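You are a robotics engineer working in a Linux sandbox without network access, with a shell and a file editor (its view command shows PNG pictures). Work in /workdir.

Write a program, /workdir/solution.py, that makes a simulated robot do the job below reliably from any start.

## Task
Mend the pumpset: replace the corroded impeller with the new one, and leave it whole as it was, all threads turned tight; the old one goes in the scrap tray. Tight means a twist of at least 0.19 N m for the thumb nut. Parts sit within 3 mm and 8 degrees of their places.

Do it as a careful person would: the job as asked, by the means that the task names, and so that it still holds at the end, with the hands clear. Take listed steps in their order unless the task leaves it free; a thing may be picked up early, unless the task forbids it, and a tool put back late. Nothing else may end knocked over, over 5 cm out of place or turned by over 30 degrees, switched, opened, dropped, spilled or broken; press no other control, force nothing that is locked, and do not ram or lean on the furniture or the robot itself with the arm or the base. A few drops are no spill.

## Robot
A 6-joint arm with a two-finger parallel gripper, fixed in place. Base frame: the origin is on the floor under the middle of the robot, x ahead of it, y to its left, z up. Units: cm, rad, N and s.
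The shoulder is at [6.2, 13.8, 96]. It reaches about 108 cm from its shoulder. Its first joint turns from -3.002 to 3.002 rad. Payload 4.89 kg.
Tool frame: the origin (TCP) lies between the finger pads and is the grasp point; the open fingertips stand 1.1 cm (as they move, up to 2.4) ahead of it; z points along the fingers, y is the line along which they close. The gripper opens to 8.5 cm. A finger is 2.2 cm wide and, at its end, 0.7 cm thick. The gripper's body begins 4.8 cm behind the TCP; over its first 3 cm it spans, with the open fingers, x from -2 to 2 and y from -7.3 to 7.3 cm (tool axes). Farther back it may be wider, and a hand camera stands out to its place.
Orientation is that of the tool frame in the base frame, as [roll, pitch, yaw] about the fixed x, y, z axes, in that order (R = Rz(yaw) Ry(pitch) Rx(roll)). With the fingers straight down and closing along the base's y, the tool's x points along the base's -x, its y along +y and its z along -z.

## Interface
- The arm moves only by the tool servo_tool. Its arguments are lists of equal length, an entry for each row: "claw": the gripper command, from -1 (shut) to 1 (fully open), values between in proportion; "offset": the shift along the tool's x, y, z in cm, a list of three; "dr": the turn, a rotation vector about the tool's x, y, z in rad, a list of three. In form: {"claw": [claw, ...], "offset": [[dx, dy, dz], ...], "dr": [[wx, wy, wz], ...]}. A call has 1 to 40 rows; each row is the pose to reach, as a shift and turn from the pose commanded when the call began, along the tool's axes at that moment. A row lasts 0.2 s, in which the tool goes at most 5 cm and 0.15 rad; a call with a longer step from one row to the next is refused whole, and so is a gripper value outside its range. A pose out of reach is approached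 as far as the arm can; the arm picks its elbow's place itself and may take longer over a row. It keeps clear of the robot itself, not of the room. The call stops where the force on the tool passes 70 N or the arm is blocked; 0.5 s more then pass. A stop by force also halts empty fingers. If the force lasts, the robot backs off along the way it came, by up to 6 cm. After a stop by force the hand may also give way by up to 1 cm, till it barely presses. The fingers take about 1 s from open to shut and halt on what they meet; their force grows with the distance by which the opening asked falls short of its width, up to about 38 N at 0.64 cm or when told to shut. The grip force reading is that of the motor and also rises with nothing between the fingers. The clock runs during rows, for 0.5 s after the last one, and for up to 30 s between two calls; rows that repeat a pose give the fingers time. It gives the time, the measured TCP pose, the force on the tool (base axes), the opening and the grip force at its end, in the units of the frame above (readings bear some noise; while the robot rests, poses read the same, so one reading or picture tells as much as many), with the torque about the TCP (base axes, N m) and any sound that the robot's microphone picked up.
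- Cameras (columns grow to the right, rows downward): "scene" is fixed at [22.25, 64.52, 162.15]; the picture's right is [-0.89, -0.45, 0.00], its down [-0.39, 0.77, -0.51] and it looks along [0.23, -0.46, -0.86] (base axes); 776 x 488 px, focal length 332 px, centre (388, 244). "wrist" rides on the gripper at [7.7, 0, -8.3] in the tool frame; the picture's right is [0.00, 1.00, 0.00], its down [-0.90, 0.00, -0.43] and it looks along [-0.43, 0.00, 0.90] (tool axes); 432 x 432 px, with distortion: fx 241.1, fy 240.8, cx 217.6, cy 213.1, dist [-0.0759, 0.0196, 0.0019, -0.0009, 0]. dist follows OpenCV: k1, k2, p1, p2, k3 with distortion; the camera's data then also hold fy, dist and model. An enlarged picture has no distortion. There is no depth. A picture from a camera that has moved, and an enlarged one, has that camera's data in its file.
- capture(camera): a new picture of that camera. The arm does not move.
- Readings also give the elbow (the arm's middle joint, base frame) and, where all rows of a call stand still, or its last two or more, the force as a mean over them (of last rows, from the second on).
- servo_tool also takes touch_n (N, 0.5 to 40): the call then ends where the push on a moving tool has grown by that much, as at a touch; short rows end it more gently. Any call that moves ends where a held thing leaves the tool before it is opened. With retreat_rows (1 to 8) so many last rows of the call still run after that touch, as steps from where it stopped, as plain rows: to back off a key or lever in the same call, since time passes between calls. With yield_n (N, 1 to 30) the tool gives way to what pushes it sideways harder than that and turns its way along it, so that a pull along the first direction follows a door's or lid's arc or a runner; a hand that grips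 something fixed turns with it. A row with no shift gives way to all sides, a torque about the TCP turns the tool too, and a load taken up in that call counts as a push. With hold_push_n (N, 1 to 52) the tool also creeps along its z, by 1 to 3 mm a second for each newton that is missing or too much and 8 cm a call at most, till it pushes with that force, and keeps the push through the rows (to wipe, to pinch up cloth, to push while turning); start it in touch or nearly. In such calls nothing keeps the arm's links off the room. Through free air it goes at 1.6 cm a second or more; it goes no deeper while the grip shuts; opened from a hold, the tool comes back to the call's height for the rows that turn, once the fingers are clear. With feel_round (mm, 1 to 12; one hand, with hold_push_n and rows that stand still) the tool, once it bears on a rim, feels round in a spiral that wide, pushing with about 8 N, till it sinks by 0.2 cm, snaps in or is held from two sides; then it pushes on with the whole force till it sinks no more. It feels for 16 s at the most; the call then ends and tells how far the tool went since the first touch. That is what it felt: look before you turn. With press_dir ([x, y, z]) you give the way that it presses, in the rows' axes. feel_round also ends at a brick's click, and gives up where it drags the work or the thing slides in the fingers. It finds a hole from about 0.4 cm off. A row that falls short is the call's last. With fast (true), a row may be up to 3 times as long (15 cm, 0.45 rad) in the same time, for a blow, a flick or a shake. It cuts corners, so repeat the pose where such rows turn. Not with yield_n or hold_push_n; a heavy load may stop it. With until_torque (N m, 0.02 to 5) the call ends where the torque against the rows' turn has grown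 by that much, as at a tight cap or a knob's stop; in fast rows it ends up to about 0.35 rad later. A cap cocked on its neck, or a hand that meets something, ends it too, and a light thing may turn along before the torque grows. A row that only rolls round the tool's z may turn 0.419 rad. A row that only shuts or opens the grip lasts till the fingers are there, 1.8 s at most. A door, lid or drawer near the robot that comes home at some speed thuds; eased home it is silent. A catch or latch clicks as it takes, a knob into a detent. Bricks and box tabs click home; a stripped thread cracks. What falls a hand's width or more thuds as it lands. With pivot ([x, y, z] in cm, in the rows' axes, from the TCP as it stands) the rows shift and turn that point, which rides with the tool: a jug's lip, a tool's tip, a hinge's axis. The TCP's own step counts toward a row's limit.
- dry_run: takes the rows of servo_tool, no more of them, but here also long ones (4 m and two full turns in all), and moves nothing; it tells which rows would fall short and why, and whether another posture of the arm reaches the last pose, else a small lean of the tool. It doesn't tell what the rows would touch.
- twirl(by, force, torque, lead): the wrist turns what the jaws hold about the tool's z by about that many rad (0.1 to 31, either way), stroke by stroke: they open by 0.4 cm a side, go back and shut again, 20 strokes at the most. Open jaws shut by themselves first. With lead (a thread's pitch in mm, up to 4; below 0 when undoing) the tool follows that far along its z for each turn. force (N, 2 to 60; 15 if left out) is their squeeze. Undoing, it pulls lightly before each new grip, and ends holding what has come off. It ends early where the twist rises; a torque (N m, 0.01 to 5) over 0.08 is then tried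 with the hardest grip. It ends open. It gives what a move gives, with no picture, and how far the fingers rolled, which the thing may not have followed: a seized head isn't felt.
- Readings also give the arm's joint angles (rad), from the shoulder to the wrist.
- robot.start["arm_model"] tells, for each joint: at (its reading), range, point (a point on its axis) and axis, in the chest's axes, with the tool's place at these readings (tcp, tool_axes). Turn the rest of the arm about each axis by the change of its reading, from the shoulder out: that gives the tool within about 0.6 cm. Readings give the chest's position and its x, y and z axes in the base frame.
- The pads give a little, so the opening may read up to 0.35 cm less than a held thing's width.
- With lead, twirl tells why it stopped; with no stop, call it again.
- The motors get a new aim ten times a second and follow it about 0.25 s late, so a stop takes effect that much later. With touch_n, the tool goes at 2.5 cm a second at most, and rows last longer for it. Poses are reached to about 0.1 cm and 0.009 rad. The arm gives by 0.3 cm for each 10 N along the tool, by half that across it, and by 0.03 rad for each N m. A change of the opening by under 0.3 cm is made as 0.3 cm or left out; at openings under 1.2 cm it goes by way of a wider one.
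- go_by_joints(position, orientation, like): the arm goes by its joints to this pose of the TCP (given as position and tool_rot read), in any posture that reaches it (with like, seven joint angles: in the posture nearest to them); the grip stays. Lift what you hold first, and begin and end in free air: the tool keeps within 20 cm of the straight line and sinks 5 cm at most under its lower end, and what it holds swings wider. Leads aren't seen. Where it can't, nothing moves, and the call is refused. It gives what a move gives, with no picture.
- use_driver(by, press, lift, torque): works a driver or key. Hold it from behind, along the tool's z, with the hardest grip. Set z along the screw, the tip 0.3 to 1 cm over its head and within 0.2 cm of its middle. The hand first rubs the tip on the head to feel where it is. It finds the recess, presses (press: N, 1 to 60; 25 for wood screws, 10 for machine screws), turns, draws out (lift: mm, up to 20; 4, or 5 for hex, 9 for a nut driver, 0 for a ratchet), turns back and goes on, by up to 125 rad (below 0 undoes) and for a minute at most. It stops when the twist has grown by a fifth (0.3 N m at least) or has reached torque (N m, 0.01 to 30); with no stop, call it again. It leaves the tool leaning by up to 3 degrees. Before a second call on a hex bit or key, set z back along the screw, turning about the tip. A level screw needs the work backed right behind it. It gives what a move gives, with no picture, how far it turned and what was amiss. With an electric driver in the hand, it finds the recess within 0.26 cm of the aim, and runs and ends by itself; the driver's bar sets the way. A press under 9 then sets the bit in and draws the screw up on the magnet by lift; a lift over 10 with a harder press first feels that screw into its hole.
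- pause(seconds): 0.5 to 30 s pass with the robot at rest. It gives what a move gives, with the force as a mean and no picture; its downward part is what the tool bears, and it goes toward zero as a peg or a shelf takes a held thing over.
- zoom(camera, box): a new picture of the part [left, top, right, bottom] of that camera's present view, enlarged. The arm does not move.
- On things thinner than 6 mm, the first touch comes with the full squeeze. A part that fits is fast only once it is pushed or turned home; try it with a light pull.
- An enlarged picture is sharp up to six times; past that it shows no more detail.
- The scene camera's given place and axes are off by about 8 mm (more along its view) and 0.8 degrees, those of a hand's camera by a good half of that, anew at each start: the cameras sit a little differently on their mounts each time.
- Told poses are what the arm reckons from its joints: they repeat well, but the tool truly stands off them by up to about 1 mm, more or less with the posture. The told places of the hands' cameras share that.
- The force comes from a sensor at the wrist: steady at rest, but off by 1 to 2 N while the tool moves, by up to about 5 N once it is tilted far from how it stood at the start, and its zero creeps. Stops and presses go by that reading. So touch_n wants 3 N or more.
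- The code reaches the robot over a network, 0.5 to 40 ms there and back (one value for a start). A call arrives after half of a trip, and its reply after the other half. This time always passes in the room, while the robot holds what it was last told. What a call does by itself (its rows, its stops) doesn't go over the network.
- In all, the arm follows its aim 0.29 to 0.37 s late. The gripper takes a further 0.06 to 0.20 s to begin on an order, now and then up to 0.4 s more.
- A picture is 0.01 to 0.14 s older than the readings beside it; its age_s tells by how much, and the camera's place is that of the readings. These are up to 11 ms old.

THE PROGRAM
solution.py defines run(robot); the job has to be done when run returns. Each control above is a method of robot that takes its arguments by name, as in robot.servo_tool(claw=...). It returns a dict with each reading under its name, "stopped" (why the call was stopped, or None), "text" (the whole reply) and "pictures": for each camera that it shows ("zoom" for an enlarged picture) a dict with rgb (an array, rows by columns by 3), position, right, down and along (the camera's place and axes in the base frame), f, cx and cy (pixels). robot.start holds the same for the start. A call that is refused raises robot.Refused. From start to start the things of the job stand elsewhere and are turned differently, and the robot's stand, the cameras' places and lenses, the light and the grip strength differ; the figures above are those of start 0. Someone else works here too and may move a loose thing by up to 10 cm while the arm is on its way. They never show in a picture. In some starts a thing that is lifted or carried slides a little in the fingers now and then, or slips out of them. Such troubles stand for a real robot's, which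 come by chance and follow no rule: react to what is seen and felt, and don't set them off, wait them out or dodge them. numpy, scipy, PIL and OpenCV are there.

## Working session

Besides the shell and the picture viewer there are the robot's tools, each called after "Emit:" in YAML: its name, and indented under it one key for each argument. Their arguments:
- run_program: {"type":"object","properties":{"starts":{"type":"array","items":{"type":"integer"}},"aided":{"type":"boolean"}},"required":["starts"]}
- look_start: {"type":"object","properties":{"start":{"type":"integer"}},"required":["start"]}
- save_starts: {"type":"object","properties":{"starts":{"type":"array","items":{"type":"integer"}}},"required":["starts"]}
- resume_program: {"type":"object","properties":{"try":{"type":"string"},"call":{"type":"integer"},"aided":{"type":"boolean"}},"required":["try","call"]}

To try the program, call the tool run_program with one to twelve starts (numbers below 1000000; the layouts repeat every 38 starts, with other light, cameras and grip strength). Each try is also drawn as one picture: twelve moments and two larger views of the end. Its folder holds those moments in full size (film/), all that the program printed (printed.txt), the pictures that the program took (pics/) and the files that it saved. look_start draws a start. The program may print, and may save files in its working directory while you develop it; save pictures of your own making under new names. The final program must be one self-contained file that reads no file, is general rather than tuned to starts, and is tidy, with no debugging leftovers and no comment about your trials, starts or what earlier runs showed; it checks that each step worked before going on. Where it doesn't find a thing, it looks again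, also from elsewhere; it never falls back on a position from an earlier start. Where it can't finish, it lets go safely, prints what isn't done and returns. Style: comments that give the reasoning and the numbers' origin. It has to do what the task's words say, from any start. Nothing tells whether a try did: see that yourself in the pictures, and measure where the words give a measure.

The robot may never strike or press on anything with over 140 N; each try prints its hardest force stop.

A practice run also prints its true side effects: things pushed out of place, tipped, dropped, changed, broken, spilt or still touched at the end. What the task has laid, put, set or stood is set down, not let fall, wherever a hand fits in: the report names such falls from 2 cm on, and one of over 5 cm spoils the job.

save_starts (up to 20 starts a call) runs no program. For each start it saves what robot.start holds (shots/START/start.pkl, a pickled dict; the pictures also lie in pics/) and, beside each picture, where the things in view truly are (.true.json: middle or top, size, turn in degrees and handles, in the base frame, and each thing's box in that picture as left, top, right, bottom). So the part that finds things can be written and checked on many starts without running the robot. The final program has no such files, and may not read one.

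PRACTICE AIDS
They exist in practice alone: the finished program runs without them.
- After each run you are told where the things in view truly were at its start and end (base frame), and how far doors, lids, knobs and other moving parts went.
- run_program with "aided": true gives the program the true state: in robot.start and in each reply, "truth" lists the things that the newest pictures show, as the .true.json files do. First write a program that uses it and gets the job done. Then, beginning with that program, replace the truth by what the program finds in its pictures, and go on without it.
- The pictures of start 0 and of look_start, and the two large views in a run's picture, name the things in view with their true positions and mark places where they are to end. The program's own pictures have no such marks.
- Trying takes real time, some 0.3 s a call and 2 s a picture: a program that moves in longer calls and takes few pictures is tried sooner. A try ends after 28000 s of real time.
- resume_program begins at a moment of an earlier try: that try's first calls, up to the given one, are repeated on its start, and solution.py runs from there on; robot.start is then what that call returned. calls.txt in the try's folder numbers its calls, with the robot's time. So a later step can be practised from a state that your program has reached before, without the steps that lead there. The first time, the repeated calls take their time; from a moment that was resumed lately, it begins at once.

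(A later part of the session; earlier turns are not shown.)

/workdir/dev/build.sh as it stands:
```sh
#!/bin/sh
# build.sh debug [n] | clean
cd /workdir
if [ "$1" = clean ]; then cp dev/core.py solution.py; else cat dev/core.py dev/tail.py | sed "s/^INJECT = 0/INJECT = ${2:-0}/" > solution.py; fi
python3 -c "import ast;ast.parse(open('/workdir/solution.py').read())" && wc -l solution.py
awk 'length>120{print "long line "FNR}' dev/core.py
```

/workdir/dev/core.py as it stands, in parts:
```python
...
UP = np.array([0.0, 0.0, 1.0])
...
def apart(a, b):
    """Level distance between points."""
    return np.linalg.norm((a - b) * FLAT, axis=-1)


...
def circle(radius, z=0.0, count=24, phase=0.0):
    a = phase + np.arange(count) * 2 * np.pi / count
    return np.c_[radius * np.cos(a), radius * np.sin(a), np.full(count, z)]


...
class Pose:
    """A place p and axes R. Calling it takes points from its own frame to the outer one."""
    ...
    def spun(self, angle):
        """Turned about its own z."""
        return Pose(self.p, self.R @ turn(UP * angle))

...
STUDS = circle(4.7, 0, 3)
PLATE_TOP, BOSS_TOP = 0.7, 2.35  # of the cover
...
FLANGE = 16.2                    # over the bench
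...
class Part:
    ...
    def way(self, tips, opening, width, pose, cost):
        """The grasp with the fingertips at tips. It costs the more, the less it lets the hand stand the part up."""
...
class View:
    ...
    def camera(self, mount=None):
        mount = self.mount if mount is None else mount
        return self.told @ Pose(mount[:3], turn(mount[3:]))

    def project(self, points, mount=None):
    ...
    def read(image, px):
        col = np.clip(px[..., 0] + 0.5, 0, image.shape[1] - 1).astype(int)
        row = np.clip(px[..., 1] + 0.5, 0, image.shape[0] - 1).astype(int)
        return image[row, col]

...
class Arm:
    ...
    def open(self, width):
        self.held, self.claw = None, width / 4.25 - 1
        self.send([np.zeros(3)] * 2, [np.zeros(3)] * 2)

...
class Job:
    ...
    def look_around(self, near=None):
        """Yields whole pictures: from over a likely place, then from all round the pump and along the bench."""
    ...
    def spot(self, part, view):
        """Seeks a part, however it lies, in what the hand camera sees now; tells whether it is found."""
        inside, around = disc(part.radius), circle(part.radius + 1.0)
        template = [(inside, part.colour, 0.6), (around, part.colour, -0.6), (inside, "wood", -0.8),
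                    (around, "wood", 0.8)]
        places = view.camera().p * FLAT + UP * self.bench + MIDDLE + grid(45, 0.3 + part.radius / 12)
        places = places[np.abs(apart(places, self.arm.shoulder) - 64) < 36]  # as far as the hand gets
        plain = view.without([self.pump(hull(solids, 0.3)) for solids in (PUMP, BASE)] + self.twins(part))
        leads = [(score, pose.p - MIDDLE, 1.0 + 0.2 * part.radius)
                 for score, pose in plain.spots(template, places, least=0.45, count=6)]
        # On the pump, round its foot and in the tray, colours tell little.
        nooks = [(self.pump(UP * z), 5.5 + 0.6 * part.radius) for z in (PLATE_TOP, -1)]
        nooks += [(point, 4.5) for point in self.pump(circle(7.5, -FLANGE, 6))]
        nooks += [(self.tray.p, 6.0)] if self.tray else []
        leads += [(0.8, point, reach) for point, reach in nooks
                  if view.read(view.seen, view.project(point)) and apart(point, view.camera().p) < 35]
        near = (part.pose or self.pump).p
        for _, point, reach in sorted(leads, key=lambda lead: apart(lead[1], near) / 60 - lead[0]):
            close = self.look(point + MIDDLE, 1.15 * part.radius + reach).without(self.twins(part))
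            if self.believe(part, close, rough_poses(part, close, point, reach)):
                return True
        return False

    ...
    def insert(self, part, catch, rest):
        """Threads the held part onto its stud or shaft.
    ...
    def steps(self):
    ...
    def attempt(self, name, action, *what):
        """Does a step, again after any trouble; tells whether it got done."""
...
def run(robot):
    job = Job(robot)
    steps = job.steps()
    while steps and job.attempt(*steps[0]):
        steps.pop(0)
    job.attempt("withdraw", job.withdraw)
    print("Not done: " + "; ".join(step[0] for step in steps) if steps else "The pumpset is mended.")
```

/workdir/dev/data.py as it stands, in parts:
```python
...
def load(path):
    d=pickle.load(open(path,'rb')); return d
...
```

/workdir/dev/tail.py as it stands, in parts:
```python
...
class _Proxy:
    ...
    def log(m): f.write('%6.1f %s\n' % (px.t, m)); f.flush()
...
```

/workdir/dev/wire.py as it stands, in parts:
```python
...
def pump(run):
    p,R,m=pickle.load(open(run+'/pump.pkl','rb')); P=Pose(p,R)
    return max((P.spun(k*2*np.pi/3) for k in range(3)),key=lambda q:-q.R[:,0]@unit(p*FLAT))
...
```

```bash
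cd /workdir && awk '/> fit_nut/{f=1} f' runs/036_start20/log.txt | grep -vE '^ *[0-9.]+ +(#[0-9]+ (rows|zoom|capture)|fit |# transit|> )' | cut -c1-230 | head -70
```

```text
 719.9 < height inf | est P(52.03 35.07 74.04 y-170.3 l12.2) true c[56.5, 29.4, 75.2] y131.0 t0 err [-4.43, 5.42, 0.01]
 724.3 < track False | est P(52.03 35.07 74.04 y-170.3 l12.2) true c[56.5, 29.4, 75.2] y131.0 t0 err [-4.43, 5.42, 0.01]
 724.3 < spot True | est P(53.89 28.50 74.63 y173.6 l67.0) true c[53.8, 27.4, 75.1] y132.0 t67 err [0.0, -0.0, -0.0]
 726.9 < track True | est P(53.89 28.49 74.63 y173.4 l67.1) true c[53.8, 27.4, 75.1] y132.0 t67 err [-0.0, -0.01, -0.0]
 726.9 < find view | est P(53.89 28.49 74.63 y173.4 l67.1) true c[53.8, 27.4, 75.1] y132.0 t67 err [-0.0, -0.01, -0.0]
 726.9 < choose [Way(P(53.57 27.26 76.86 y-150.0 l-8.6) w2.4 c4.15 roll -0.25 skew 62) 6.753] | est P(53.89 28.49 74.63 y173.4 l67.1) true c[53.8, 27.4, 75.1] y132.0 t67 err [-0.0, -0.01, -0.0]
 738.5 < choose [Way(P(53.57 27.26 76.86 y-150.0 l-8.6) w2.4 c4.15 roll -0.25 skew 62) 0.000] | est P(53.89 28.49 74.63 y173.4 l67.1) true c[53.8, 27.4, 75.1] y132.0 t67 err [-0.0, -0.01, -0.0]
 752.0 < track True | est P(53.89 28.51 74.66 y173.3 l66.9) true c[53.8, 27.4, 75.1] y132.0 t67 err [-0.0, 0.01, 0.03]
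 757.5 < reach_in  | est P(53.89 28.51 74.66 y173.3 l66.9) true c[53.8, 27.4, 75.1] y132.0 t67 err [-0.0, 0.01, 0.03]
 763.3 < lift  | est P(53.50 28.21 78.10 y173.3 l66.9) true c[53.4, 27.2, 78.6] y133.0 t67 err [0.01, -0.09, -0.03]
 763.3 < take  | est P(53.50 28.21 78.10 y173.3 l66.9) true c[53.4, 27.2, 78.6] y133.0 t67 err [0.01, -0.09, -0.03]
 763.3 < take  | est P(53.50 28.21 78.10 y173.3 l66.9) true c[53.4, 27.2, 78.6] y133.0 t67 err [0.01, -0.09, -0.03]
 763.3 < free_place [52.11, 34.85, 73.94] | est P(53.50 28.21 78.10 y173.3 l66.9) true c[53.4, 27.2, 78.6] y133.0 t67 err [0.01, -0.09, -0.03]
 763.3 < choose [Way(P(51.84 35.31 77.05 y-120.0 l-17.2) w2.4 c4.73 roll -0.51 skew 62) 0.000] | est P(53.50 28.21 78.10 y173.3 l66.9) true c[53.4, 27.2, 78.6] y133.0 t67 err [0.01, -0.09, -0.03]
 778.0 < inspect True | est P(51.68 35.58 74.43 y-158.7 l44.7) true c[52.1, 34.9, 75.4] y141.0 t45 err [0.01, -0.04, -0.12] grip P(-0.56 1.00 2.47 y37.1 l-62.1)
 782.2 < set_down  | est P(51.68 35.58 74.43 y-158.7 l44.7) true c[52.0, 34.2, 75.2] y-141.0 t90 err [0.11, 0.66, 0.08]
 782.2 < park  | est P(51.68 35.58 74.43 y-158.7 l44.7) true c[52.0, 34.2, 75.2] y-141.0 t90 err [0.11, 0.66, 0.08]
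 788.8 < track False | est P(51.68 35.58 74.43 y-158.7 l44.7) true c[52.0, 34.2, 75.2] y-141.0 t90 err [0.11, 0.66, 0.08]
 788.8 < spot True | est P(64.52 28.09 74.06 y-156.2 l0.0) true c[64.6, 28.0, 75.2] y133.0 t0 err [-0.08, 0.09, 0.06]
 791.9 < track True | est P(64.55 28.04 73.94 y-156.3 l0.0) true c[64.6, 28.0, 75.2] y133.0 t0 err [-0.05, 0.04, -0.06]
 791.9 < find view | est P(64.55 28.04 73.94 y-156.3 l0.0) true c[64.6, 28.0, 75.2] y133.0 t0 err [-0.05, 0.04, -0.06]
 791.9 < choose [Way(P(64.55 28.04 76.86 y-165.0 l-0.0) w2.5 c-1.25 roll -0.01 skew 0) 0.000] | est P(64.55 28.04 73.94 y-156.3 l0.0) true c[64.6, 28.0, 75.2] y133.0 t0 err [-0.05, 0.04, -0.06]
 803.8 < track True | est P(64.63 28.02 73.98 y-156.1 l0.0) true c[64.6, 28.0, 75.2] y133.0 t0 err [0.03, 0.02, -0.02]
 809.3 < reach_in  | est P(64.63 28.02 73.98 y-156.1 l0.0) true c[64.6, 28.0, 75.2] y133.0 t0 err [0.03, 0.02, -0.02]
 814.3 < lift  | est P(64.59 28.01 76.55 y-156.1 l0.0) true c[64.7, 28.0, 77.7] y129.0 t0 err [-0.11, 0.01, 0.05]
 814.3 < take  | est P(64.59 28.01 76.55 y-156.1 l0.0) true c[64.7, 28.0, 77.7] y129.0 t0 err [-0.11, 0.01, 0.05]
 814.3 < inspect True | est P(64.64 27.94 76.56 y-156.1 l0.2) true c[64.7, 28.0, 77.7] y129.0 t0 err [-0.06, -0.06, 0.06] grip P(-0.01 -0.05 2.93 y-8.8 l-0.4)
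 814.3 < fetch  | est P(64.64 27.94 76.56 y-156.1 l0.2) true c[64.7, 28.0, 77.7] y129.0 t0 err [-0.06, -0.06, 0.06]
 816.8  ! INJECT drop thumb nut at r=4.7
 820.4 ! insert Mishap('the thumb nut slipped out of the fingers')
 820.4 ! fit_nut Mishap('the thumb nut slipped out of the fingers')
 820.4    TRUTH [('new impeller', [66.1, 44.9, 90.4], 0), ('pump cover', [66.1, 44.9, 91.4], 0), ('thumb nut', [53.3, 23.9, 75.1], 67), ('thumb nut', [62.9, 40.6, 92.1], 0), ('thumb nut', [52.0, 34.2, 75.2], 90), ('scrap tray', No
 820.4 < back_off 
 830.7 < height inf | est P(62.71 41.53 94.15 y-164.4 l0.2) true c[62.9, 40.6, 92.1] y111.0 t0 err [-0.19, 0.93, 3.25]
 837.9 < track False | est P(62.71 41.53 94.15 y-164.4 l0.2) true c[62.9, 40.6, 92.1] y111.0 t0 err [-0.19, 0.93, 3.25]
 837.9 < spot True | est P(51.18 35.09 75.19 y-140.8 l89.2) true c[52.0, 34.2, 75.2] y-141.0 t90 err [-0.06, -0.04, 0.01]
 840.9 < track True | est P(51.12 35.12 75.17 y-140.2 l88.6) true c[52.0, 34.2, 75.2] y-141.0 t90 err [-0.11, 0.0, 0.0]
 840.9 < find view | est P(51.12 35.12 75.17 y-140.2 l88.6) true c[52.0, 34.2, 75.2] y-141.0 t90 err [-0.11, 0.0, 0.0]
 840.9 < choose [Way(P(52.59 33.36 76.76 y-50.2 l-25.8) w2.5 c0.68 roll -2.09 skew 63) 0.000] | est P(51.12 35.12 75.17 y-140.2 l88.6) true c[52.0, 34.2, 75.2] y-141.0 t90 err [-0.11, 0.0, 0.0]
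 855.0 < track True | est P(51.20 35.13 75.20 y-140.5 l89.7) true c[52.0, 34.2, 75.2] y-141.0 t90 err [-0.04, 0.0, 0.01]
 860.6 < reach_in  | est P(51.20 35.13 75.20 y-140.5 l89.7) true c[52.0, 34.2, 75.2] y-141.0 t90 err [-0.04, 0.0, 0.01]
 867.8 < lift  | est P(52.59 33.38 80.01 y-140.5 l89.7) true c[53.4, 32.5, 80.0] y-141.0 t90 err [-0.05, -0.05, 0.02]
 867.8 < take  | est P(52.59 33.38 80.01 y-140.5 l89.7) true c[53.4, 32.5, 80.0] y-141.0 t90 err [-0.05, -0.05, 0.02]
 867.8 < inspect True | est P(52.66 33.28 80.07 y-140.4 l89.8) true c[53.4, 32.5, 80.0] y-141.0 t90 err [0.03, -0.14, 0.08] grip P(-1.33 -0.01 2.27 y89.0 l-63.9)
 867.8 < take  | est P(52.66 33.28 80.07 y-140.4 l89.8) true c[53.4, 32.5, 80.0] y-141.0 t90 err [0.03, -0.14, 0.08]
 867.8 < free_place [52.11, 34.85, 73.94] | est P(52.66 33.28 80.07 y-140.4 l89.8) true c[53.4, 32.5, 80.0] y-141.0 t90 err [0.03, -0.14, 0.08]
 867.8 < choose [Way(P(52.91 33.94 76.55 y129.3 l-51.6) w2.5 c1.29 roll 0.76 skew 64) 0.000] | est P(52.66 33.28 80.07 y-140.4 l89.8) true c[53.4, 32.5, 80.0] y-141.0 t90 err [0.03, -0.14, 0.08]
 883.4 < inspect True | est P(52.26 34.60 74.21 y41.0 l12.4) true c[52.1, 34.9, 75.3] y-28.0 t13 err [-0.01, -0.1, 0.08] grip P(-1.43 -0.01 2.34 y88.9 l-63.9)
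 887.6 < set_down  | est P(52.26 34.60 74.21 y41.0 l12.4) true c[52.3, 34.7, 75.2] y-28.0 t0 err [-0.21, 0.1, 0.18]
 887.6 < park  | est P(52.26 34.60 74.21 y41.0 l12.4) true c[52.3, 34.7, 75.2] y-28.0 t0 err [-0.21, 0.1, 0.18]
 896.0 < track True | est P(52.19 34.63 74.19 y40.9 l0.0) true c[52.3, 34.7, 75.2] y-28.0 t0 err [-0.11, -0.07, 0.19]
 898.2 < track True | est P(52.18 34.66 74.10 y40.8 l0.0) true c[52.3, 34.7, 75.2] y-28.0 t0 err [-0.12, -0.04, 0.1]
 898.2 < find view | est P(52.18 34.66 74.10 y40.8 l0.0) true c[52.3, 34.7, 75.2] y-28.0 t0 err [-0.12, -0.04, 0.1]
 898.2 < choose [Way(P(52.18 34.66 77.02 y-150.0 l-0.0) w2.5 c-1.25 roll -0.10 skew 0) 0.000] | est P(52.18 34.66 74.10 y40.8 l0.0) true c[52.3, 34.7, 75.2] y-28.0 t0 err [-0.12, -0.04, 0.1]
 910.4 < track True | est P(52.23 34.63 73.98 y40.8 l0.0) true c[52.3, 34.7, 75.2] y-28.0 t0 err [-0.07, -0.07, -0.02]
 915.9 < reach_in  | est P(52.23 34.63 73.98 y40.8 l0.0) true c[52.3, 34.7, 75.2] y-28.0 t0 err [-0.07, -0.07, -0.02]
 920.8 < lift  | est P(52.28 34.60 76.60 y40.8 l0.0) true c[52.3, 34.6, 77.8] y-28.0 t0 err [-0.02, 0.0, 0.0]
 920.8 < take  | est P(52.28 34.60 76.60 y40.8 l0.0) true c[52.3, 34.6, 77.8] y-28.0 t0 err [-0.02, 0.0, 0.0]
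 920.8 < inspect True | est P(52.32 34.58 76.61 y40.8 l0.0) true c[52.3, 34.6, 77.8] y-28.0 t0 err [0.02, -0.02, 0.01] grip P(0.03 -0.10 2.91 y169.0 l-0.2)
 920.8 < fetch  | est P(52.32 34.58 76.61 y40.8 l0.0) true c[52.3, 34.6, 77.8] y-28.0 t0 err [0.02, -0.02, 0.01]
 926.5 < inspect True | est P(62.80 41.55 93.59 y45.2 l0.3) true c[62.8, 41.6, 94.8] y-24.0 t0 err [0.0, -0.05, -0.01] grip P(0.02 -0.08 2.90 y169.0 l-0.2)
 930.6 < inspect True | est P(62.90 41.63 93.24 y45.2 l0.1) true c[62.9, 41.6, 94.5] y-34.0 t1 err [0.0, 0.03, -0.06] grip P(0.06 -0.09 2.67 y169.0 l-0.4)
 932.0 < inspect True | est P(62.69 41.60 93.32 y45.2 l0.4) true c[62.7, 41.6, 94.5] y-34.0 t1 err [-0.01, 0.0, 0.02] grip P(0.10 -0.06 2.57 y169.0 l-0.7)
 936.4 < inspect True | est P(62.76 41.57 93.32 y45.3 l0.5) true c[62.8, 41.6, 94.5] y-33.0 t1 err [-0.03, -0.03, 0.02] grip P(0.11 -0.07 2.35 y169.0 l-1.0)
 937.8 < inspect True | est P(62.68 41.43 93.29 y45.4 l0.8) true c[62.7, 41.5, 94.5] y-33.0 t1 err [-0.01, -0.07, -0.01] grip P(0.14 -0.06 2.36 y169.0 l-1.0)
 941.9 < inspect True | est P(63.01 41.57 93.34 y45.2 l0.2) true c[63.0, 41.6, 94.5] y-34.0 t0 err [0.02, -0.03, 0.04] grip P(0.13 -0.07 2.34 y169.0 l-1.1)
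 943.4 < inspect True | est P(63.02 41.56 93.29 y45.2 l0.1) true c[63.0, 41.6, 94.5] y-34.0 t0 err [0.02, -0.04, -0.01] grip P(0.12 -0.08 2.39 y169.0 l-1.1)
 947.5 < inspect True | est P(63.00 41.57 93.29 y45.1 l0.8) true c[63.0, 41.6, 94.5] y-34.0 t1 err [-0.01, -0.02, -0.01] grip P(0.14 -0.06 2.38 y169.0 l-1.1)
 949.0 < inspect True | est P(63.00 41.57 93.30 y45.0 l0.6) true c[63.0, 41.6, 94.5] y-34.0 t1 err [-0.01, -0.02, 0.0] grip P(0.14 -0.07 2.36 y169.0 l-1.1)
 953.3 < inspect True | est P(62.99 41.63 93.32 y45.1 l1.0) true c[63.0, 41.7, 94.5] y-34.0 t1 err [-0.02, -0.05, 0.02] grip P(0.14 -0.07 2.32 y169.0 l-1.1)
```

View /workdir/runs/036_start20/film.png

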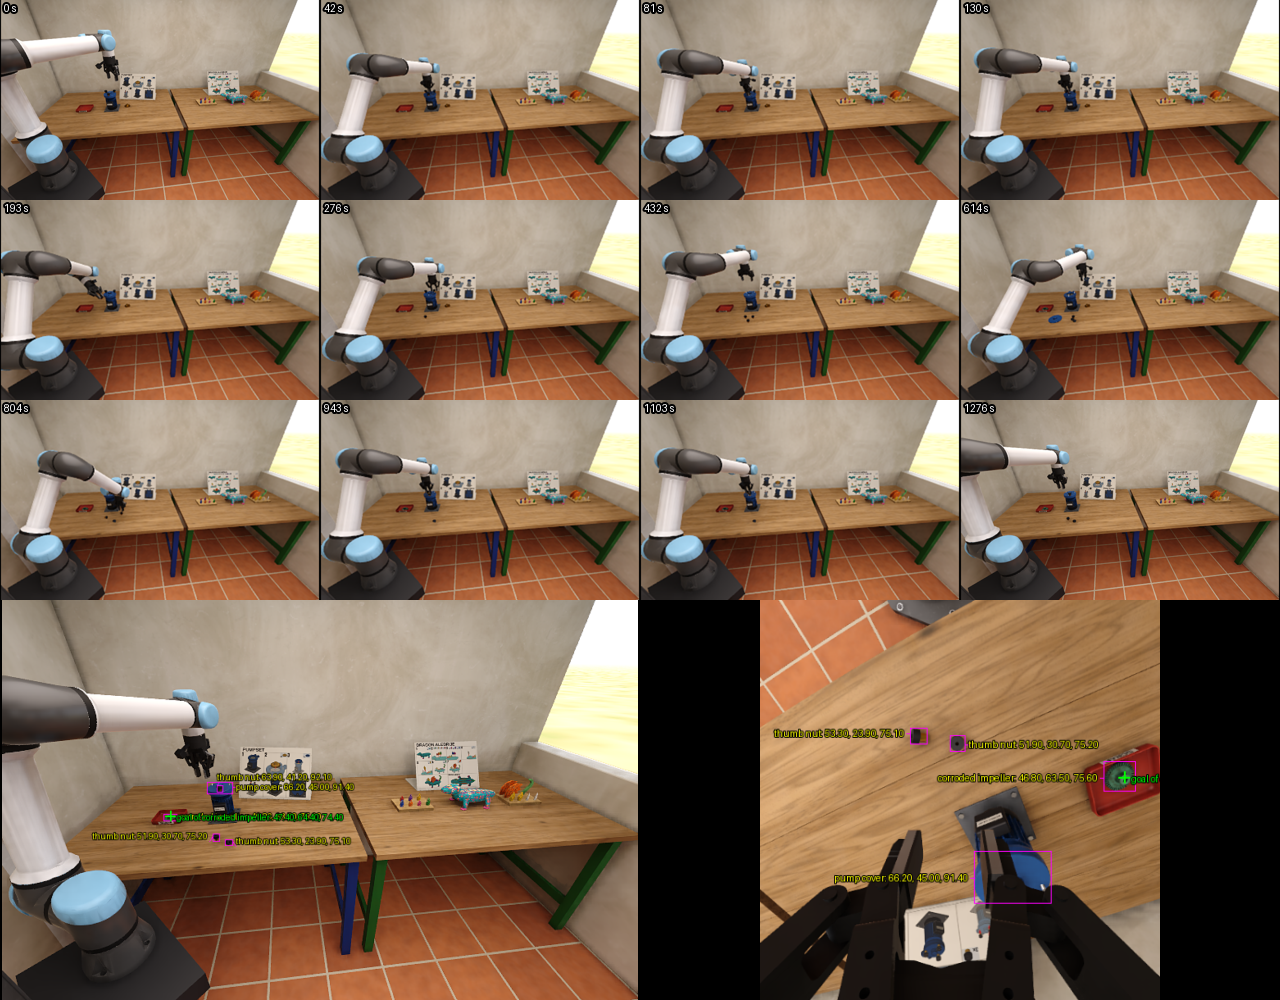

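```bash
cd /workdir && python3 - <<'E'
p='dev/core.py'; s=open(p).read()
old=s[s.index("        # On the pump, round its foot and in the tray, colours tell little."):s.index("        for _, point, reach in sorted(leads")]
new='''        # On the pump, round its foot and in the tray, colours tell little. What was lost over the pump
        # is sought on its top first, where it would be in the way.
        near = (part.pose or self.pump).p
        on_top = 2.0 if part.pose and apart(near, self.pump.p) < 8 else 0.8
        nooks = [(on_top, self.pump(UP * z), 5.5 + 0.6 * part.radius) for z in (PLATE_TOP, -1)]
        nooks += [(0.8, point, 4.5) for point in self.pump(circle(7.5, -FLANGE, 6))]
        nooks += [(0.8, self.tray.p, 6.0)] if self.tray else []
        leads += [(score, point, reach) for score, point, reach in nooks
                  if view.read(view.seen, view.project(point)) and apart(point, view.camera().p) < 35]
'''
s=s.replace(old,new); open(p,'w').write(s)
E
python3 - <<'E'
import sys; sys.path.insert(0,'/workdir/dev')
import os; os.chdir('/workdir')
from t_map import *
# would the nut that stands beside the stud have been recognised in that overview's nook?
import subprocess
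print(subprocess.run("awk '$1>=830.7 && $1<=838' runs/036_start20/log.txt | cut -c1-150 | head -30",shell=True,capture_output=True,text=True).stdout)
E
python3 dev/t_slip.py a 036 | cut -c1-130; grep -h "# transit" runs/036_start*/log.txt | awk 'NF>4{printf "%d\n",($4-74)/4}' | sort -n | uniq -c | awk '{printf "%d-%d:%d ", $2*4,$2*4+4,$1}'
```

```text
 830.7    #358 rows 22  p [62.81, 41.6, 98.33] F [0.1, -0.6, 0.2] M [0.1, -0.01, 0.01] w 0.0 j6 -1.40  
 830.7    #359 zoom [172, 189, 248, 265]
 830.7      fit [0.148 P(62.77 41.58 93.17 y-164.8 l0.3)]
 830.7 < height inf | est P(62.71 41.53 94.15 y-164.4 l0.2) true c[62.9, 40.6, 92.1] y111.0 t0 err [-0.19, 0.93, 3.25]
 830.7 > fetch [thumb nut]
 830.7 > take [thumb nut]
 833.2    #360 rows 2  p [62.81, 41.6, 98.33] F [0.0, -0.7, 0.0] M [0.12, -0.03, 0.01] w 8.52 j6 -1.40  
 833.2 > find [thumb nut]
 833.2    # transit 100.5 
 834.6    #361 rows 3  p [62.82, 41.58, 100.51] F [-0.1, -0.3, 0.0] M [0.04, -0.06, 0.01] w 8.52 j6 -1.40  
 837.9    #362 rows 13  p [62.79, 41.46, 104.91] F [-0.2, -0.3, -0.1] M [0.06, -0.05, 0.02] w 8.52 j6 -0.01  
 837.9    #363 capture 
 837.9 > track [thumb nut]
 837.9    #364 zoom [176, 172, 248, 244]
 837.9      fit [0.146 P(62.40 41.53 93.97 y-164.4 l1.8)]
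 837.9 < track False | est P(62.71 41.53 94.15 y-164.4 l0.2) true c[62.9, 40.6, 92.1] y111.0 t0 err [-0.19, 0.93, 3.25]
 837.9 > spot [thumb nut view]
 837.9    #365 zoom [162, 29, 234, 101]
 837.9      fit [0.999 P(51.18 35.09 75.19 y3.3 l89.2)]
 837.9 < spot True | est P(51.18 35.09 75.19 y-140.8 l89.2) true c[52.0, 34.2, 75.2] y-141.0 t90 err [-0.06, -0.04, 0.01]
 837.9    # transit 97.2 

036_start1/  448.6  INJ corroded set_down from [0, 0, 23] at [0, -3, 23] -> ([1, -3, 16], '0.0')
036_start1/  491.2  INJ corroded set_down from [1, -3, 23] at [1, -8, 23] -> ([1, -9, 3], '-0.2')
036_start1/ 1137.6  INJ thumb nu insert from [13, -7, 24] at [5, -1, 24] -> ([3, -9, 3], '-0.8')
036_start14  139.4  INJ thumb nu set_down from [5, 0, 23] at [8, 0, 23] -> ([11, 9, 1], '67.1')
036_start14  283.3  INJ thumb nu set_down from [-2, 4, 23] at [1, 4, 23] -> ([1, 4, 18], '66.9')
036_start14  407.2  INJ thumb nu set_down from [-2, -4, 23] at [5, 1, 23] -> ([5, 1, 17], '0.0')
036_start2/  138.0  INJ thumb nu set_down from [5, 0, 23] at [8, -1, 23] -> ([16, -12, 3], '-0.4')
036_start2/  389.8  INJ thumb nu set_down from [-2, -4, 23] at [4, -5, 23] -> ([21, -20, 1], '66.8')
036_start2/  591.2  INJ new impe insert from [17, 3, 23] at [10, 2, 23] -> ([10, 2, 0], '0.0')
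036_start20  132.8  INJ thumb nu set_down from [5, 0, 23] at [8, 0, 23] -> ([2, -9, 1], '88.6')
036_start20  452.2  INJ cover set_down from [0, 0, 23] at [6, -2, 23] -> ([28, -4, 2], '-0.5')
036_start20  820.4  INJ thumb nu insert from [13, 11, 23] at [5, 0, 23] -> ([17, -4, 1], '88.6')
036_start22  247.8  INJ thumb nu set_down from [-2, 4, 23] at [7, 0, 23] -> ([6, -3, 3], '-0.6')
036_start22  398.7  INJ thumb nu set_down from [-2, -4, 23] at [1, -4, 23] -> ([1, -4, 17], '0.0')
036_start22  427.9  INJ thumb nu set_down from [1, -4, 23] at [4, -3, 23] -> ([3, -3, 17], '0.0')
036_start22  462.9  nat thumb nu set_down from [19, 7, 23] at [19, 7, 12] -> ([21, 13, 3], '-0.4')
036_start29  142.5  INJ thumb nu set_down from [5, 0, 23] at [8, 0, 23] -> ([8, 6, 1], '67.2')
036_start29  391.2  INJ thumb nu set_down from [-2, -4, 23] at [4, -3, 23] -> ([3, -3, 18], '89.9')
036_start29  533.6  INJ corroded set_down from [0, 0, 23] at [0, -10, 23] -> ([0, -11, 0], '0.0')
036_start29  631.8  nat corroded set_down from [17, -10, 8] at [13, -14, 8] -> ([14, -13, 0], '0.0')
036_start32  137.7  INJ thumb nu set_down from [5, 0, 23] at [8, 0, 23] -> ([23, 9, 1], '67.2')
036_start32  788.6  INJ thumb nu insert from [18, 4, 23] at [1, 4, 23] -> ([1, 4, 17], '0.0')
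036_start32  942.4  INJ thumb nu insert from [24, 1, 24] at [4, -3, 24] -> ([4, -3, 17], '0.0')
036_start9/  397.2  INJ cover set_down from [0, 0, 23] at [9, 5, 23] -> ([33, 11, 2], '-0.3')
036_start9/  522.2  INJ corroded set_down from [0, 0, 23] at [0, -3, 23] -> ([1, -10, 0], '0.0')
036_start9/  644.4  nat corroded set_down from [23, -9, 8] at [10, -20, 8] -> ([11, -19, 0], '0.0')
036_start9/  795.2  INJ new impe insert from [-4, 24, 23] at [-1, 7, 23] -> ([-7, 35, 0], '0.0')
natural 3 in 8
4-8:206 8-12:101 12-16:148 16-20:97 20-24:1588 24-28:35 
```

```bash
cd /workdir && grep -E "  pump P" runs/036_start20/log.txt | cut -c1-200; grep -E "< (park|spot_tray)" runs/036_start20/log.txt | cut -c1-110 | head -8; python3 - <<'E'
import pickle,re,numpy as np
s=pickle.load(open('/workdir/shots/20/start.pkl','rb')); L=open('/workdir/runs/036_start20/log.txt').read()
px,py,pz,yaw=map(float,re.search(r'  pump P\(([-\d.]+) ([-\d.]+) ([-\d.]+) y([-\d.]+)',L).groups())
mount=pickle.load(open('/workdir/runs/036_start20/v363.pkl','rb'))[3]
parks=[list(map(float,m)) for m in re.findall(r'< park  \| est P\(([-\d.]+) ([-\d.]+) ([-\d.]+)',L)][:3]
open('/workdir/solution.py','w').write(open('/workdir/dev/core.py').read()+f'''

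def run(robot):
    robot.start.setdefault("arm_model", {{"point": {np.array(s["arm_model"]["point"]).tolist()}}})
    job = Job(robot); job.mount[:] = {mount.tolist()}
    job.pump = Pose([{px},{py},{pz}]).spun(np.radians({yaw})); job.bench = {pz} - FLANGE
    job.cover.pose = job.cover.seat = job.pump
    for nut, stud, p in zip(job.nuts, STUDS, {parks}):
        nut.seat = job.pump @ Pose(stud + UP * PLATE_TOP); nut.pose = Pose(p)
    job.nuts[0].pose = Pose([62.71, 41.53, 94.15])
    job.overviews = [view for _, view in zip(range(2), job.look_around())]
    for step in job.steps()[10:]:
        print(step[0], job.attempt(*step))
    job.attempt("withdraw", job.withdraw)
''')
E
```

```text
  42.9    pump P(66.09 44.91 90.14 y-134.8 l0.0) mount [ 0.5634 -0.1295 -0.3789  0.0116  0.0031  0.001 ] | est P(66.09 44.91 90.14 y-134.8 l0.0) true c[66.1, 44.9, 91.4] y-45.0 t0 err [-0.01, 0.01, -0
  49.7 < spot_tray True
 209.3 < park  | est P(52.03 35.07 74.04 y-170.3 l12.2) true c[52.0, 35.1, 75.2] y78.0 t0 err [0.07, -0.28, 0.
 316.4 < park  | est P(56.16 29.66 74.02 y70.6 l0.2) true c[56.2, 29.7, 75.2] y114.0 t0 err [-0.04, -0.03, 0.0
 424.5 < park  | est P(50.12 27.79 74.00 y55.4 l0.4) true c[50.1, 27.8, 75.2] y91.0 t0 err [0.02, -0.02, 0.0]
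 524.0 < park  | est P(45.07 41.41 76.76 y161.4 l22.7) true c[45.1, 40.7, 75.2] y130.0 t0 err [0.01, 1.17, 2.6
 547.9 < spot_tray True
 596.0 < spot_tray True
 782.2 < park  | est P(51.68 35.58 74.43 y-158.7 l44.7) true c[52.0, 34.2, 75.2] y-141.0 t90 err [0.11, 0.66, 
```

Emit:
resume_program:
  try: "036_start20"
  call: 363

```text
start 20: the program ran to its end; ended at 1515 s after 312 calls; force stops 0; side effects: none; picture: runs/037_start20/film.png
truly, at the start (base frame, cm): new impeller middle [78.4, 36.2, 75.2], turned 1.0 degrees; pump cover middle [66.1, 44.9, 91.4], turned -45.0 degrees; thumb nut middle [62.8, 41.6, 92.1], turned -45.0 degrees; thumb nut middle [70.6, 43.7, 92.1], turned -45.0 degrees; thumb nut middle [64.9, 49.5, 92.1], turned -45.0 degrees; scrap tray top [47.4, 64.4, 74.4], turned -45.0 degrees
truly, at the end (base frame, cm): pump cover middle [66.1, 44.9, 91.4], turned 76.0 degrees; thumb nut middle [70.6, 43.7, 92.1], turned 163.0 degrees; thumb nut middle [62.8, 41.6, 92.1], turned 86.0 degrees; thumb nut middle [64.9, 49.5, 92.1], turned -150.0 degrees; corroded impeller middle [46.8, 63.5, 75.6], turned -75.0 degrees; scrap tray top [47.4, 64.4, 74.4], turned -45.0 degrees; scrap tray middle [47.4, 64.4, 75.2], turned -45.0 degrees; leaflet middle [102.8, 44.4, 87.3], turned -54.0 degrees
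run on nut 1 True
run on nut 2 True
run on nut 3: the thumb nut slipped out of the fingers
run on nut 3 True
tighten nut 1 True
tighten nut 2 True
tighten nut 3 True
check the closed pump True
```

```bash
cd /workdir && sh dev/build.sh clean && diff dev/core_v3.py solution.py | grep '^[>]' | cut -c3-
```

```text
1397 solution.py
LOOSE = 3.0                      # the height of the parts and the tray, which someone may have moved anywhere
OPEN_FRONT = 12.0                # from this far before the pump, what isn't bench is the floor or something low
    def line(self, goal, step=3.5):
        """The poses of a straight move to goal, at most step cm and 0.14 rad apart, and its whole turn."""
        shares = np.arange(1, rows + 1) / rows
        return [start.moved((goal.p - start.p) * s, lean * s).spun(twist * s) for s in shares], angle

    def move(self, goal, step=3.5, touch=None):
        """Goes straight to goal at step cm a row, or till the force has grown by touch; tells if it has."""
        path, angle = self.line(goal, step)
        path += path[-1:] * 2           # the arm lags by two rows
    def skyline(self, points, radii):
        """The greatest height of anything that stands within these radii of the points."""
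        feet = points * FLAT + UP * self.bench
        if not self.overviews:
            return np.full(len(feet), self.bench + TALL)
        # Anything 7 across that isn't known is taken to be tall, but for the floor before the bench.
        rims = feet[:, None] + (radii[:, None, None] + 3.5) * circle(1, 0, 8)
        tall = (self.room(rims, self.overviews) < -3.5) & (self.pump.inv()(rims)[..., 0] < OPEN_FRONT)
        tops = self.bench + np.where(tall.any(1), TALL, LOOSE)
        for pose, solids in self.things():
            corners = pose(hull(solids))
            near = apart(feet, pose.p) < radii + apart(corners, pose.p).max()
            tops[near] = np.maximum(tops[near], corners[:, 2].max())
        return tops

        """The least TCP height at which the hand and its load pass over everything on the way to goal.

        A load goes no higher than that: the farther it falls if it slips, the farther it bounces and rolls."""
        arm, part, needs = self.arm, self.arm.held, []
        for pose in [arm.aim, *arm.line(goal)[0]]:
            load = (pose @ part.grip)(part.hull[::2]) if part else pose(tip_length(0) * UP[None])
            needs.append(np.vstack([arm.balls(pose, arm.opening), np.c_[load, np.zeros(len(load))]])
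                         - [0, 0, pose.p[2], 0])
        balls = np.vstack(needs)
        tops = self.skyline(balls[:, :3], balls[:, 3] + 1.6)
        if not part:  # an empty hand has no cause to stay low
            tops = np.maximum(tops, self.bench + FLANGE + PLATE_TOP + 2 * MIDDLE[2])
        return np.max(tops + balls[:, 3] - balls[:, 2]) + 1.6  # a part can slide by 1.3 and still be held
            doubts = np.sum(crowding * (level < np.where(front > OPEN_FRONT, 6 - FLANGE, -1)), 1)
                cost = costs[i] + max(0.0, 0.5 - gap)
                if self.arm.held:  # a way that swings the wrist over the pump lifts the load with it
                    cost += 0.06 * (self.transit(tool) - self.bench)
                if gap > 0.05 and cost < least:
                    best, least = i, cost
        # On the pump, round its foot and in the tray, colours tell little. What was lost over the pump
        # is sought on its top first, where it would be in the way.
        on_top = 2.0 if part.pose and apart(near, self.pump.p) < 8 else 0.8
        nooks = [(on_top, self.pump(UP * z), 5.5 + 0.6 * part.radius) for z in (PLATE_TOP, -1)]
        nooks += [(0.8, point, 4.5) for point in self.pump(circle(7.5, -FLANGE, 6))]
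        nooks += [(0.8, self.tray.p, 6.0)] if self.tray else []
        leads += [(score, point, reach) for score, point, reach in nooks
                  if view.read(view.seen, view.project(point)) and apart(point, view.camera().p) < 35]
        self.fetch(old)
```

Emit:
run_program:
  starts: [1121,1126,1131,1136,1141,1146,1151,1156,1161,1166,1171,1176]

```text
start 1121: the program ran to its end; ended at 1073 s after 497 calls; force stops 0; side effects: none; picture: runs/038_start1121/film.png
truly, at the start (base frame, cm): new impeller middle [103.3, -5.4, 75.2], turned -98.0 degrees; pump cover middle [88.5, 5.0, 91.4], turned -90.0 degrees; thumb nut middle [83.8, 5.0, 92.1], turned -90.0 degrees; thumb nut middle [90.9, 0.9, 92.1], turned -90.0 degrees; thumb nut middle [90.8, 9.1, 92.1], turned -90.0 degrees; scrap tray top [89.0, 32.0, 74.4], turned -90.0 degrees
truly, at the end (base frame, cm): pump cover middle [88.5, 5.0, 91.4], turned -90.0 degrees; thumb nut middle [83.8, 5.0, 92.1], turned 98.0 degrees; thumb nut middle [90.9, 0.9, 92.1], turned 74.0 degrees; thumb nut middle [90.9, 9.1, 92.1], turned 59.0 degrees; corroded impeller middle [88.0, 31.5, 75.6], turned -75.0 degrees; scrap tray top [89.0, 32.0, 74.4], turned -90.0 degrees; scrap tray middle [89.0, 32.0, 75.2], turned -90.0 degrees
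press the new impeller home: the new impeller is no longer where it was
The pumpset is mended.

start 1126: the program ran to its end; ended at 1032 s after 456 calls; force stops 0; side effects: none; picture: runs/038_start1126/film.png
truly, at the start (base frame, cm): new impeller middle [80.2, 42.6, 75.2], turned -74.0 degrees; pump cover middle [69.6, 55.5, 91.4], turned -45.0 degrees; thumb nut middle [66.3, 52.2, 92.1], turned -45.0 degrees; thumb nut middle [74.2, 54.3, 92.1], turned -45.0 degrees; thumb nut middle [68.4, 60.1, 92.1], turned -45.0 degrees; scrap tray top [50.9, 75.0, 74.4], turned -45.0 degrees
truly, at the end (base frame, cm): pump cover middle [69.6, 55.6, 91.4], turned -45.0 degrees; thumb nut middle [66.3, 52.2, 92.1], turned 75.0 degrees; thumb nut middle [74.2, 54.3, 92.1], turned 77.0 degrees; thumb nut middle [68.4, 60.1, 92.1], turned 75.0 degrees; corroded impeller middle [50.4, 74.1, 75.6], turned -30.0 degrees; scrap tray top [50.9, 75.0, 74.4], turned -45.0 degrees; leaflet middle [102.8, 58.3, 87.3], turned -49.0 degrees; scrap tray middle [50.9, 75.0, 75.2], turned -45.0 degrees
The pumpset is mended.

start 1131: the program ran to its end; ended at 1059 s after 480 calls; force stops 0; side effects: none; picture: runs/038_start1131/film.png
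truly, at the start (base frame, cm): new impeller middle [79.8, 39.1, 75.2], turned 31.0 degrees; pump cover middle [66.1, 44.9, 91.4], turned -45.0 degrees; thumb nut middle [62.8, 41.6, 92.1], turned -45.0 degrees; thumb nut middle [70.6, 43.7, 92.1], turned -45.0 degrees; thumb nut middle [64.9, 49.5, 92.1], turned -45.0 degrees; scrap tray top [47.4, 64.4, 74.4], turned -45.0 degrees
truly, at the end (base frame, cm): pump cover middle [66.1, 45.0, 91.4], turned -45.0 degrees; thumb nut middle [62.8, 41.6, 92.1], turned 69.0 degrees; thumb nut middle [70.6, 43.7, 92.1], turned 136.0 degrees; thumb nut middle [64.9, 49.5, 92.1], turned 40.0 degrees; corroded impeller middle [46.8, 63.7, 75.6], turned -45.0 degrees; scrap tray top [47.4, 64.4, 74.4], turned -45.0 degrees; leaflet middle [96.1, 51.5, 87.3], turned -39.0 degrees; scrap tray middle [47.4, 64.4, 75.2], turned -45.0 degrees
The pumpset is mended.

start 1136: the program ran to its end; ended at 1071 s after 460 calls; force stops 0; side effects: none; picture: runs/038_start1136/film.png
truly, at the start (base frame, cm): new impeller middle [70.3, 37.4, 75.2], turned 155.0 degrees; pump cover middle [62.6, 48.4, 91.4], turned -45.0 degrees; thumb nut middle [59.3, 45.1, 92.1], turned -45.0 degrees; thumb nut middle [67.1, 47.2, 92.1], turned -45.0 degrees; thumb nut middle [61.4, 53.0, 92.1], turned -45.0 degrees; scrap tray top [43.8, 67.9, 74.4], turned -45.0 degrees
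truly, at the end (base frame, cm): pump cover middle [62.6, 48.5, 91.4], turned -45.0 degrees; thumb nut middle [59.3, 45.1, 92.1], turned 74.0 degrees; thumb nut middle [67.1, 47.2, 92.1], turned 67.0 degrees; thumb nut middle [61.4, 53.0, 92.1], turned 49.0 degrees; corroded impeller middle [43.5, 67.0, 75.6], turned -45.0 degrees; scrap tray top [43.8, 67.9, 74.4], turned -45.0 degrees; leaflet middle [94.1, 47.3, 87.3], turned -40.0 degrees; scrap tray middle [43.8, 67.9, 75.2], turned -45.0 degrees
The pumpset is mended.

start 1141: the program ran to its end; ended at 1111 s after 488 calls; force stops 0; side effects: none; picture: runs/038_start1141/film.png
truly, at the start (base frame, cm): new impeller middle [74.4, 16.2, 75.2], turned 160.0 degrees; pump cover middle [58.5, 20.0, 91.4], turned -90.0 degrees; thumb nut middle [53.8, 20.0, 92.1], turned -90.0 degrees; thumb nut middle [60.9, 15.9, 92.1], turned -90.0 degrees; thumb nut middle [60.9, 24.1, 92.1], turned -90.0 degrees; scrap tray top [59.0, 47.0, 74.4], turned -90.0 degrees
truly, at the end (base frame, cm): pump cover middle [58.5, 19.9, 91.4], turned -90.0 degrees; thumb nut middle [53.8, 20.0, 92.1], turned 52.0 degrees; thumb nut middle [60.9, 15.9, 92.1], turned 51.0 degrees; thumb nut middle [60.9, 24.1, 92.1], turned 9.0 degrees; corroded impeller middle [58.5, 46.2, 75.6], turned -75.0 degrees; scrap tray top [59.0, 47.0, 74.4], turned -90.0 degrees; scrap tray middle [59.0, 47.0, 75.2], turned -90.0 degrees
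run on nut 2: the thumb nut is no longer where it was
The pumpset is mended.

start 1146: the program ran to its end; ended at 1098 s after 508 calls; force stops 0; side effects: none; picture: runs/038_start1146/film.png
truly, at the start (base frame, cm): new impeller middle [81.6, 51.4, 75.2], turned 75.0 degrees; pump cover middle [66.1, 59.0, 91.4], turned -45.0 degrees; thumb nut middle [62.8, 55.7, 92.1], turned -45.0 degrees; thumb nut middle [70.7, 57.8, 92.1], turned -45.0 degrees; thumb nut middle [64.9, 63.6, 92.1], turned -45.0 degrees; scrap tray top [47.4, 78.5, 74.4], turned -45.0 degrees
truly, at the end (base frame, cm): pump cover middle [66.1, 59.1, 91.4], turned -45.0 degrees; thumb nut middle [62.8, 55.7, 92.1], turned 135.0 degrees; thumb nut middle [70.7, 57.8, 92.1], turned 72.0 degrees; thumb nut middle [64.9, 63.6, 92.1], turned 120.0 degrees; corroded impeller middle [46.8, 77.3, 75.6], turned -31.0 degrees; scrap tray top [47.4, 78.5, 74.4], turned -45.0 degrees; leaflet middle [97.6, 65.6, 87.3], turned -31.0 degrees; scrap tray middle [47.4, 78.5, 75.2], turned -45.0 degrees
press the new impeller home: the new impeller is no longer where it was
The pumpset is mended.

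start 1151: the program ran to its end; ended at 1037 s after 448 calls; force stops 0; side effects: none; picture: runs/038_start1151/film.png
truly, at the start (base frame, cm): new impeller middle [53.9, 34.9, 75.2], turned -27.0 degrees; pump cover middle [59.0, 59.0, 91.4], turned -45.0 degrees; thumb nut middle [55.7, 55.7, 92.1], turned -45.0 degrees; thumb nut middle [63.6, 57.8, 92.1], turned -45.0 degrees; thumb nut middle [57.8, 63.6, 92.1], turned -45.0 degrees; scrap tray top [40.3, 78.5, 74.4], turned -45.0 degrees
truly, at the end (base frame, cm): pump cover middle [59.0, 59.0, 91.4], turned -45.0 degrees; thumb nut middle [55.7, 55.7, 92.1], turned 83.0 degrees; thumb nut middle [63.6, 57.8, 92.1], turned 77.0 degrees; thumb nut middle [57.8, 63.6, 92.1], turned 81.0 degrees; corroded impeller middle [40.0, 77.5, 75.6], turned -30.0 degrees; scrap tray top [40.3, 78.5, 74.4], turned -45.0 degrees; scrap tray middle [40.3, 78.5, 75.2], turned -45.0 degrees; leaflet middle [93.8, 64.8, 87.3], turned -54.0 degrees
The pumpset is mended.

start 1156: the program ran to its end; ended at 1052 s after 477 calls; force stops 0; side effects: none; picture: runs/038_start1156/film.png
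truly, at the start (base frame, cm): new impeller middle [44.7, 39.7, 75.2], turned -8.0 degrees; pump cover middle [62.6, 48.4, 91.4], turned -45.0 degrees; thumb nut middle [59.3, 45.1, 92.1], turned -45.0 degrees; thumb nut middle [67.1, 47.2, 92.1], turned -45.0 degrees; thumb nut middle [61.4, 53.0, 92.1], turned -45.0 degrees; scrap tray top [43.8, 67.9, 74.4], turned -45.0 degrees
truly, at the end (base frame, cm): pump cover middle [62.6, 48.5, 91.4], turned -45.0 degrees; thumb nut middle [59.3, 45.1, 92.1], turned 135.0 degrees; thumb nut middle [67.1, 47.2, 92.1], turned 79.0 degrees; thumb nut middle [61.4, 53.0, 92.1], turned 49.0 degrees; corroded impeller middle [43.4, 67.1, 75.6], turned -31.0 degrees; scrap tray top [43.8, 67.9, 74.4], turned -45.0 degrees; scrap tray middle [43.8, 67.9, 75.2], turned -45.0 degrees; leaflet middle [100.1, 48.7, 87.3], turned -34.0 degrees
put the cover back: the cover is no longer where it was
The pumpset is mended.

start 1161: the program ran to its end; ended at 1086 s after 467 calls; force stops 0; side effects: none; picture: runs/038_start1161/film.png
truly, at the start (base frame, cm): new impeller middle [66.1, 44.6, 75.2], turned 52.0 degrees; pump cover middle [52.0, 52.0, 91.4], turned -45.0 degrees; thumb nut middle [48.6, 48.7, 92.1], turned -45.0 degrees; thumb nut middle [56.5, 50.8, 92.1], turned -45.0 degrees; thumb nut middle [50.7, 56.5, 92.1], turned -45.0 degrees; scrap tray top [33.2, 71.4, 74.4], turned -45.0 degrees
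truly, at the end (base frame, cm): pump cover middle [51.9, 52.0, 91.4], turned -45.0 degrees; thumb nut middle [48.6, 48.7, 92.1], turned 131.0 degrees; thumb nut middle [56.5, 50.8, 92.1], turned 73.0 degrees; thumb nut middle [50.7, 56.5, 92.1], turned 129.0 degrees; corroded impeller middle [32.8, 70.5, 75.6], turned -30.0 degrees; scrap tray top [33.2, 71.4, 74.4], turned -45.0 degrees; scrap tray middle [33.2, 71.4, 75.2], turned -45.0 degrees
The pumpset is mended.

start 1166: the program ran to its end; ended at 1072 s after 455 calls; force stops 0; side effects: none; picture: runs/038_start1166/film.png
truly, at the start (base frame, cm): new impeller middle [59.4, 63.1, 75.2], turned 157.0 degrees; pump cover middle [59.0, 44.9, 91.4], turned -45.0 degrees; thumb nut middle [55.7, 41.6, 92.1], turned -45.0 degrees; thumb nut middle [63.6, 43.7, 92.1], turned -45.0 degrees; thumb nut middle [57.8, 49.5, 92.1], turned -45.0 degrees; scrap tray top [40.3, 64.4, 74.4], turned -45.0 degrees
truly, at the end (base frame, cm): pump cover middle [59.0, 45.0, 91.4], turned -45.0 degrees; thumb nut middle [55.7, 41.6, 92.1], turned 82.0 degrees; thumb nut middle [63.6, 43.7, 92.1], turned 47.0 degrees; thumb nut middle [57.8, 49.5, 92.1], turned 82.0 degrees; corroded impeller middle [39.8, 63.5, 75.6], turned -30.0 degrees; scrap tray top [40.3, 64.4, 74.4], turned -45.0 degrees; scrap tray middle [40.3, 64.4, 75.2], turned -45.0 degrees; leaflet middle [92.5, 34.8, 87.3], turned -41.0 degrees
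The pumpset is mended.

start 1171: the program ran to its end; ended at 1045 s after 448 calls; force stops 0; side effects: none; picture: runs/038_start1171/film.png
truly, at the start (base frame, cm): new impeller middle [67.5, 26.5, 75.2], turned -72.0 degrees; pump cover middle [62.6, 55.5, 91.4], turned -45.0 degrees; thumb nut middle [59.3, 52.2, 92.1], turned -45.0 degrees; thumb nut middle [67.1, 54.3, 92.1], turned -45.0 degrees; thumb nut middle [61.4, 60.0, 92.1], turned -45.0 degrees; scrap tray top [43.8, 75.0, 74.4], turned -45.0 degrees
truly, at the end (base frame, cm): pump cover middle [62.6, 55.6, 91.4], turned -45.0 degrees; thumb nut middle [59.3, 52.2, 92.1], turned 80.0 degrees; thumb nut middle [67.1, 54.3, 92.1], turned 73.0 degrees; thumb nut middle [61.4, 60.0, 92.1], turned 53.0 degrees; corroded impeller middle [43.3, 74.2, 75.6], turned -15.0 degrees; scrap tray top [43.8, 75.0, 74.4], turned -45.0 degrees; scrap tray middle [43.8, 75.0, 75.2], turned -45.0 degrees; leaflet middle [100.2, 57.5, 87.3], turned -47.0 degrees
The pumpset is mended.

start 1176: the program ran to its end; ended at 1005 s after 446 calls; force stops 0; side effects: none; picture: runs/038_start1176/film.png
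truly, at the start (base frame, cm): new impeller middle [47.6, 53.1, 75.2], turned -150.0 degrees; pump cover middle [55.5, 62.6, 91.4], turned -45.0 degrees; thumb nut middle [52.2, 59.3, 92.1], turned -45.0 degrees; thumb nut middle [60.0, 61.4, 92.1], turned -45.0 degrees; thumb nut middle [54.3, 67.1, 92.1], turned -45.0 degrees; scrap tray top [36.7, 82.0, 74.4], turned -45.0 degrees
truly, at the end (base frame, cm): pump cover middle [55.5, 62.7, 91.4], turned -45.0 degrees; thumb nut middle [52.2, 59.3, 92.1], turned 165.0 degrees; thumb nut middle [60.0, 61.4, 92.1], turned 173.0 degrees; thumb nut middle [54.3, 67.1, 92.1], turned 99.0 degrees; corroded impeller middle [36.4, 81.0, 75.6], turned -30.0 degrees; scrap tray top [36.7, 82.0, 74.4], turned -45.0 degrees; scrap tray middle [36.7, 82.0, 75.2], turned -45.0 degrees
The pumpset is mended.
```

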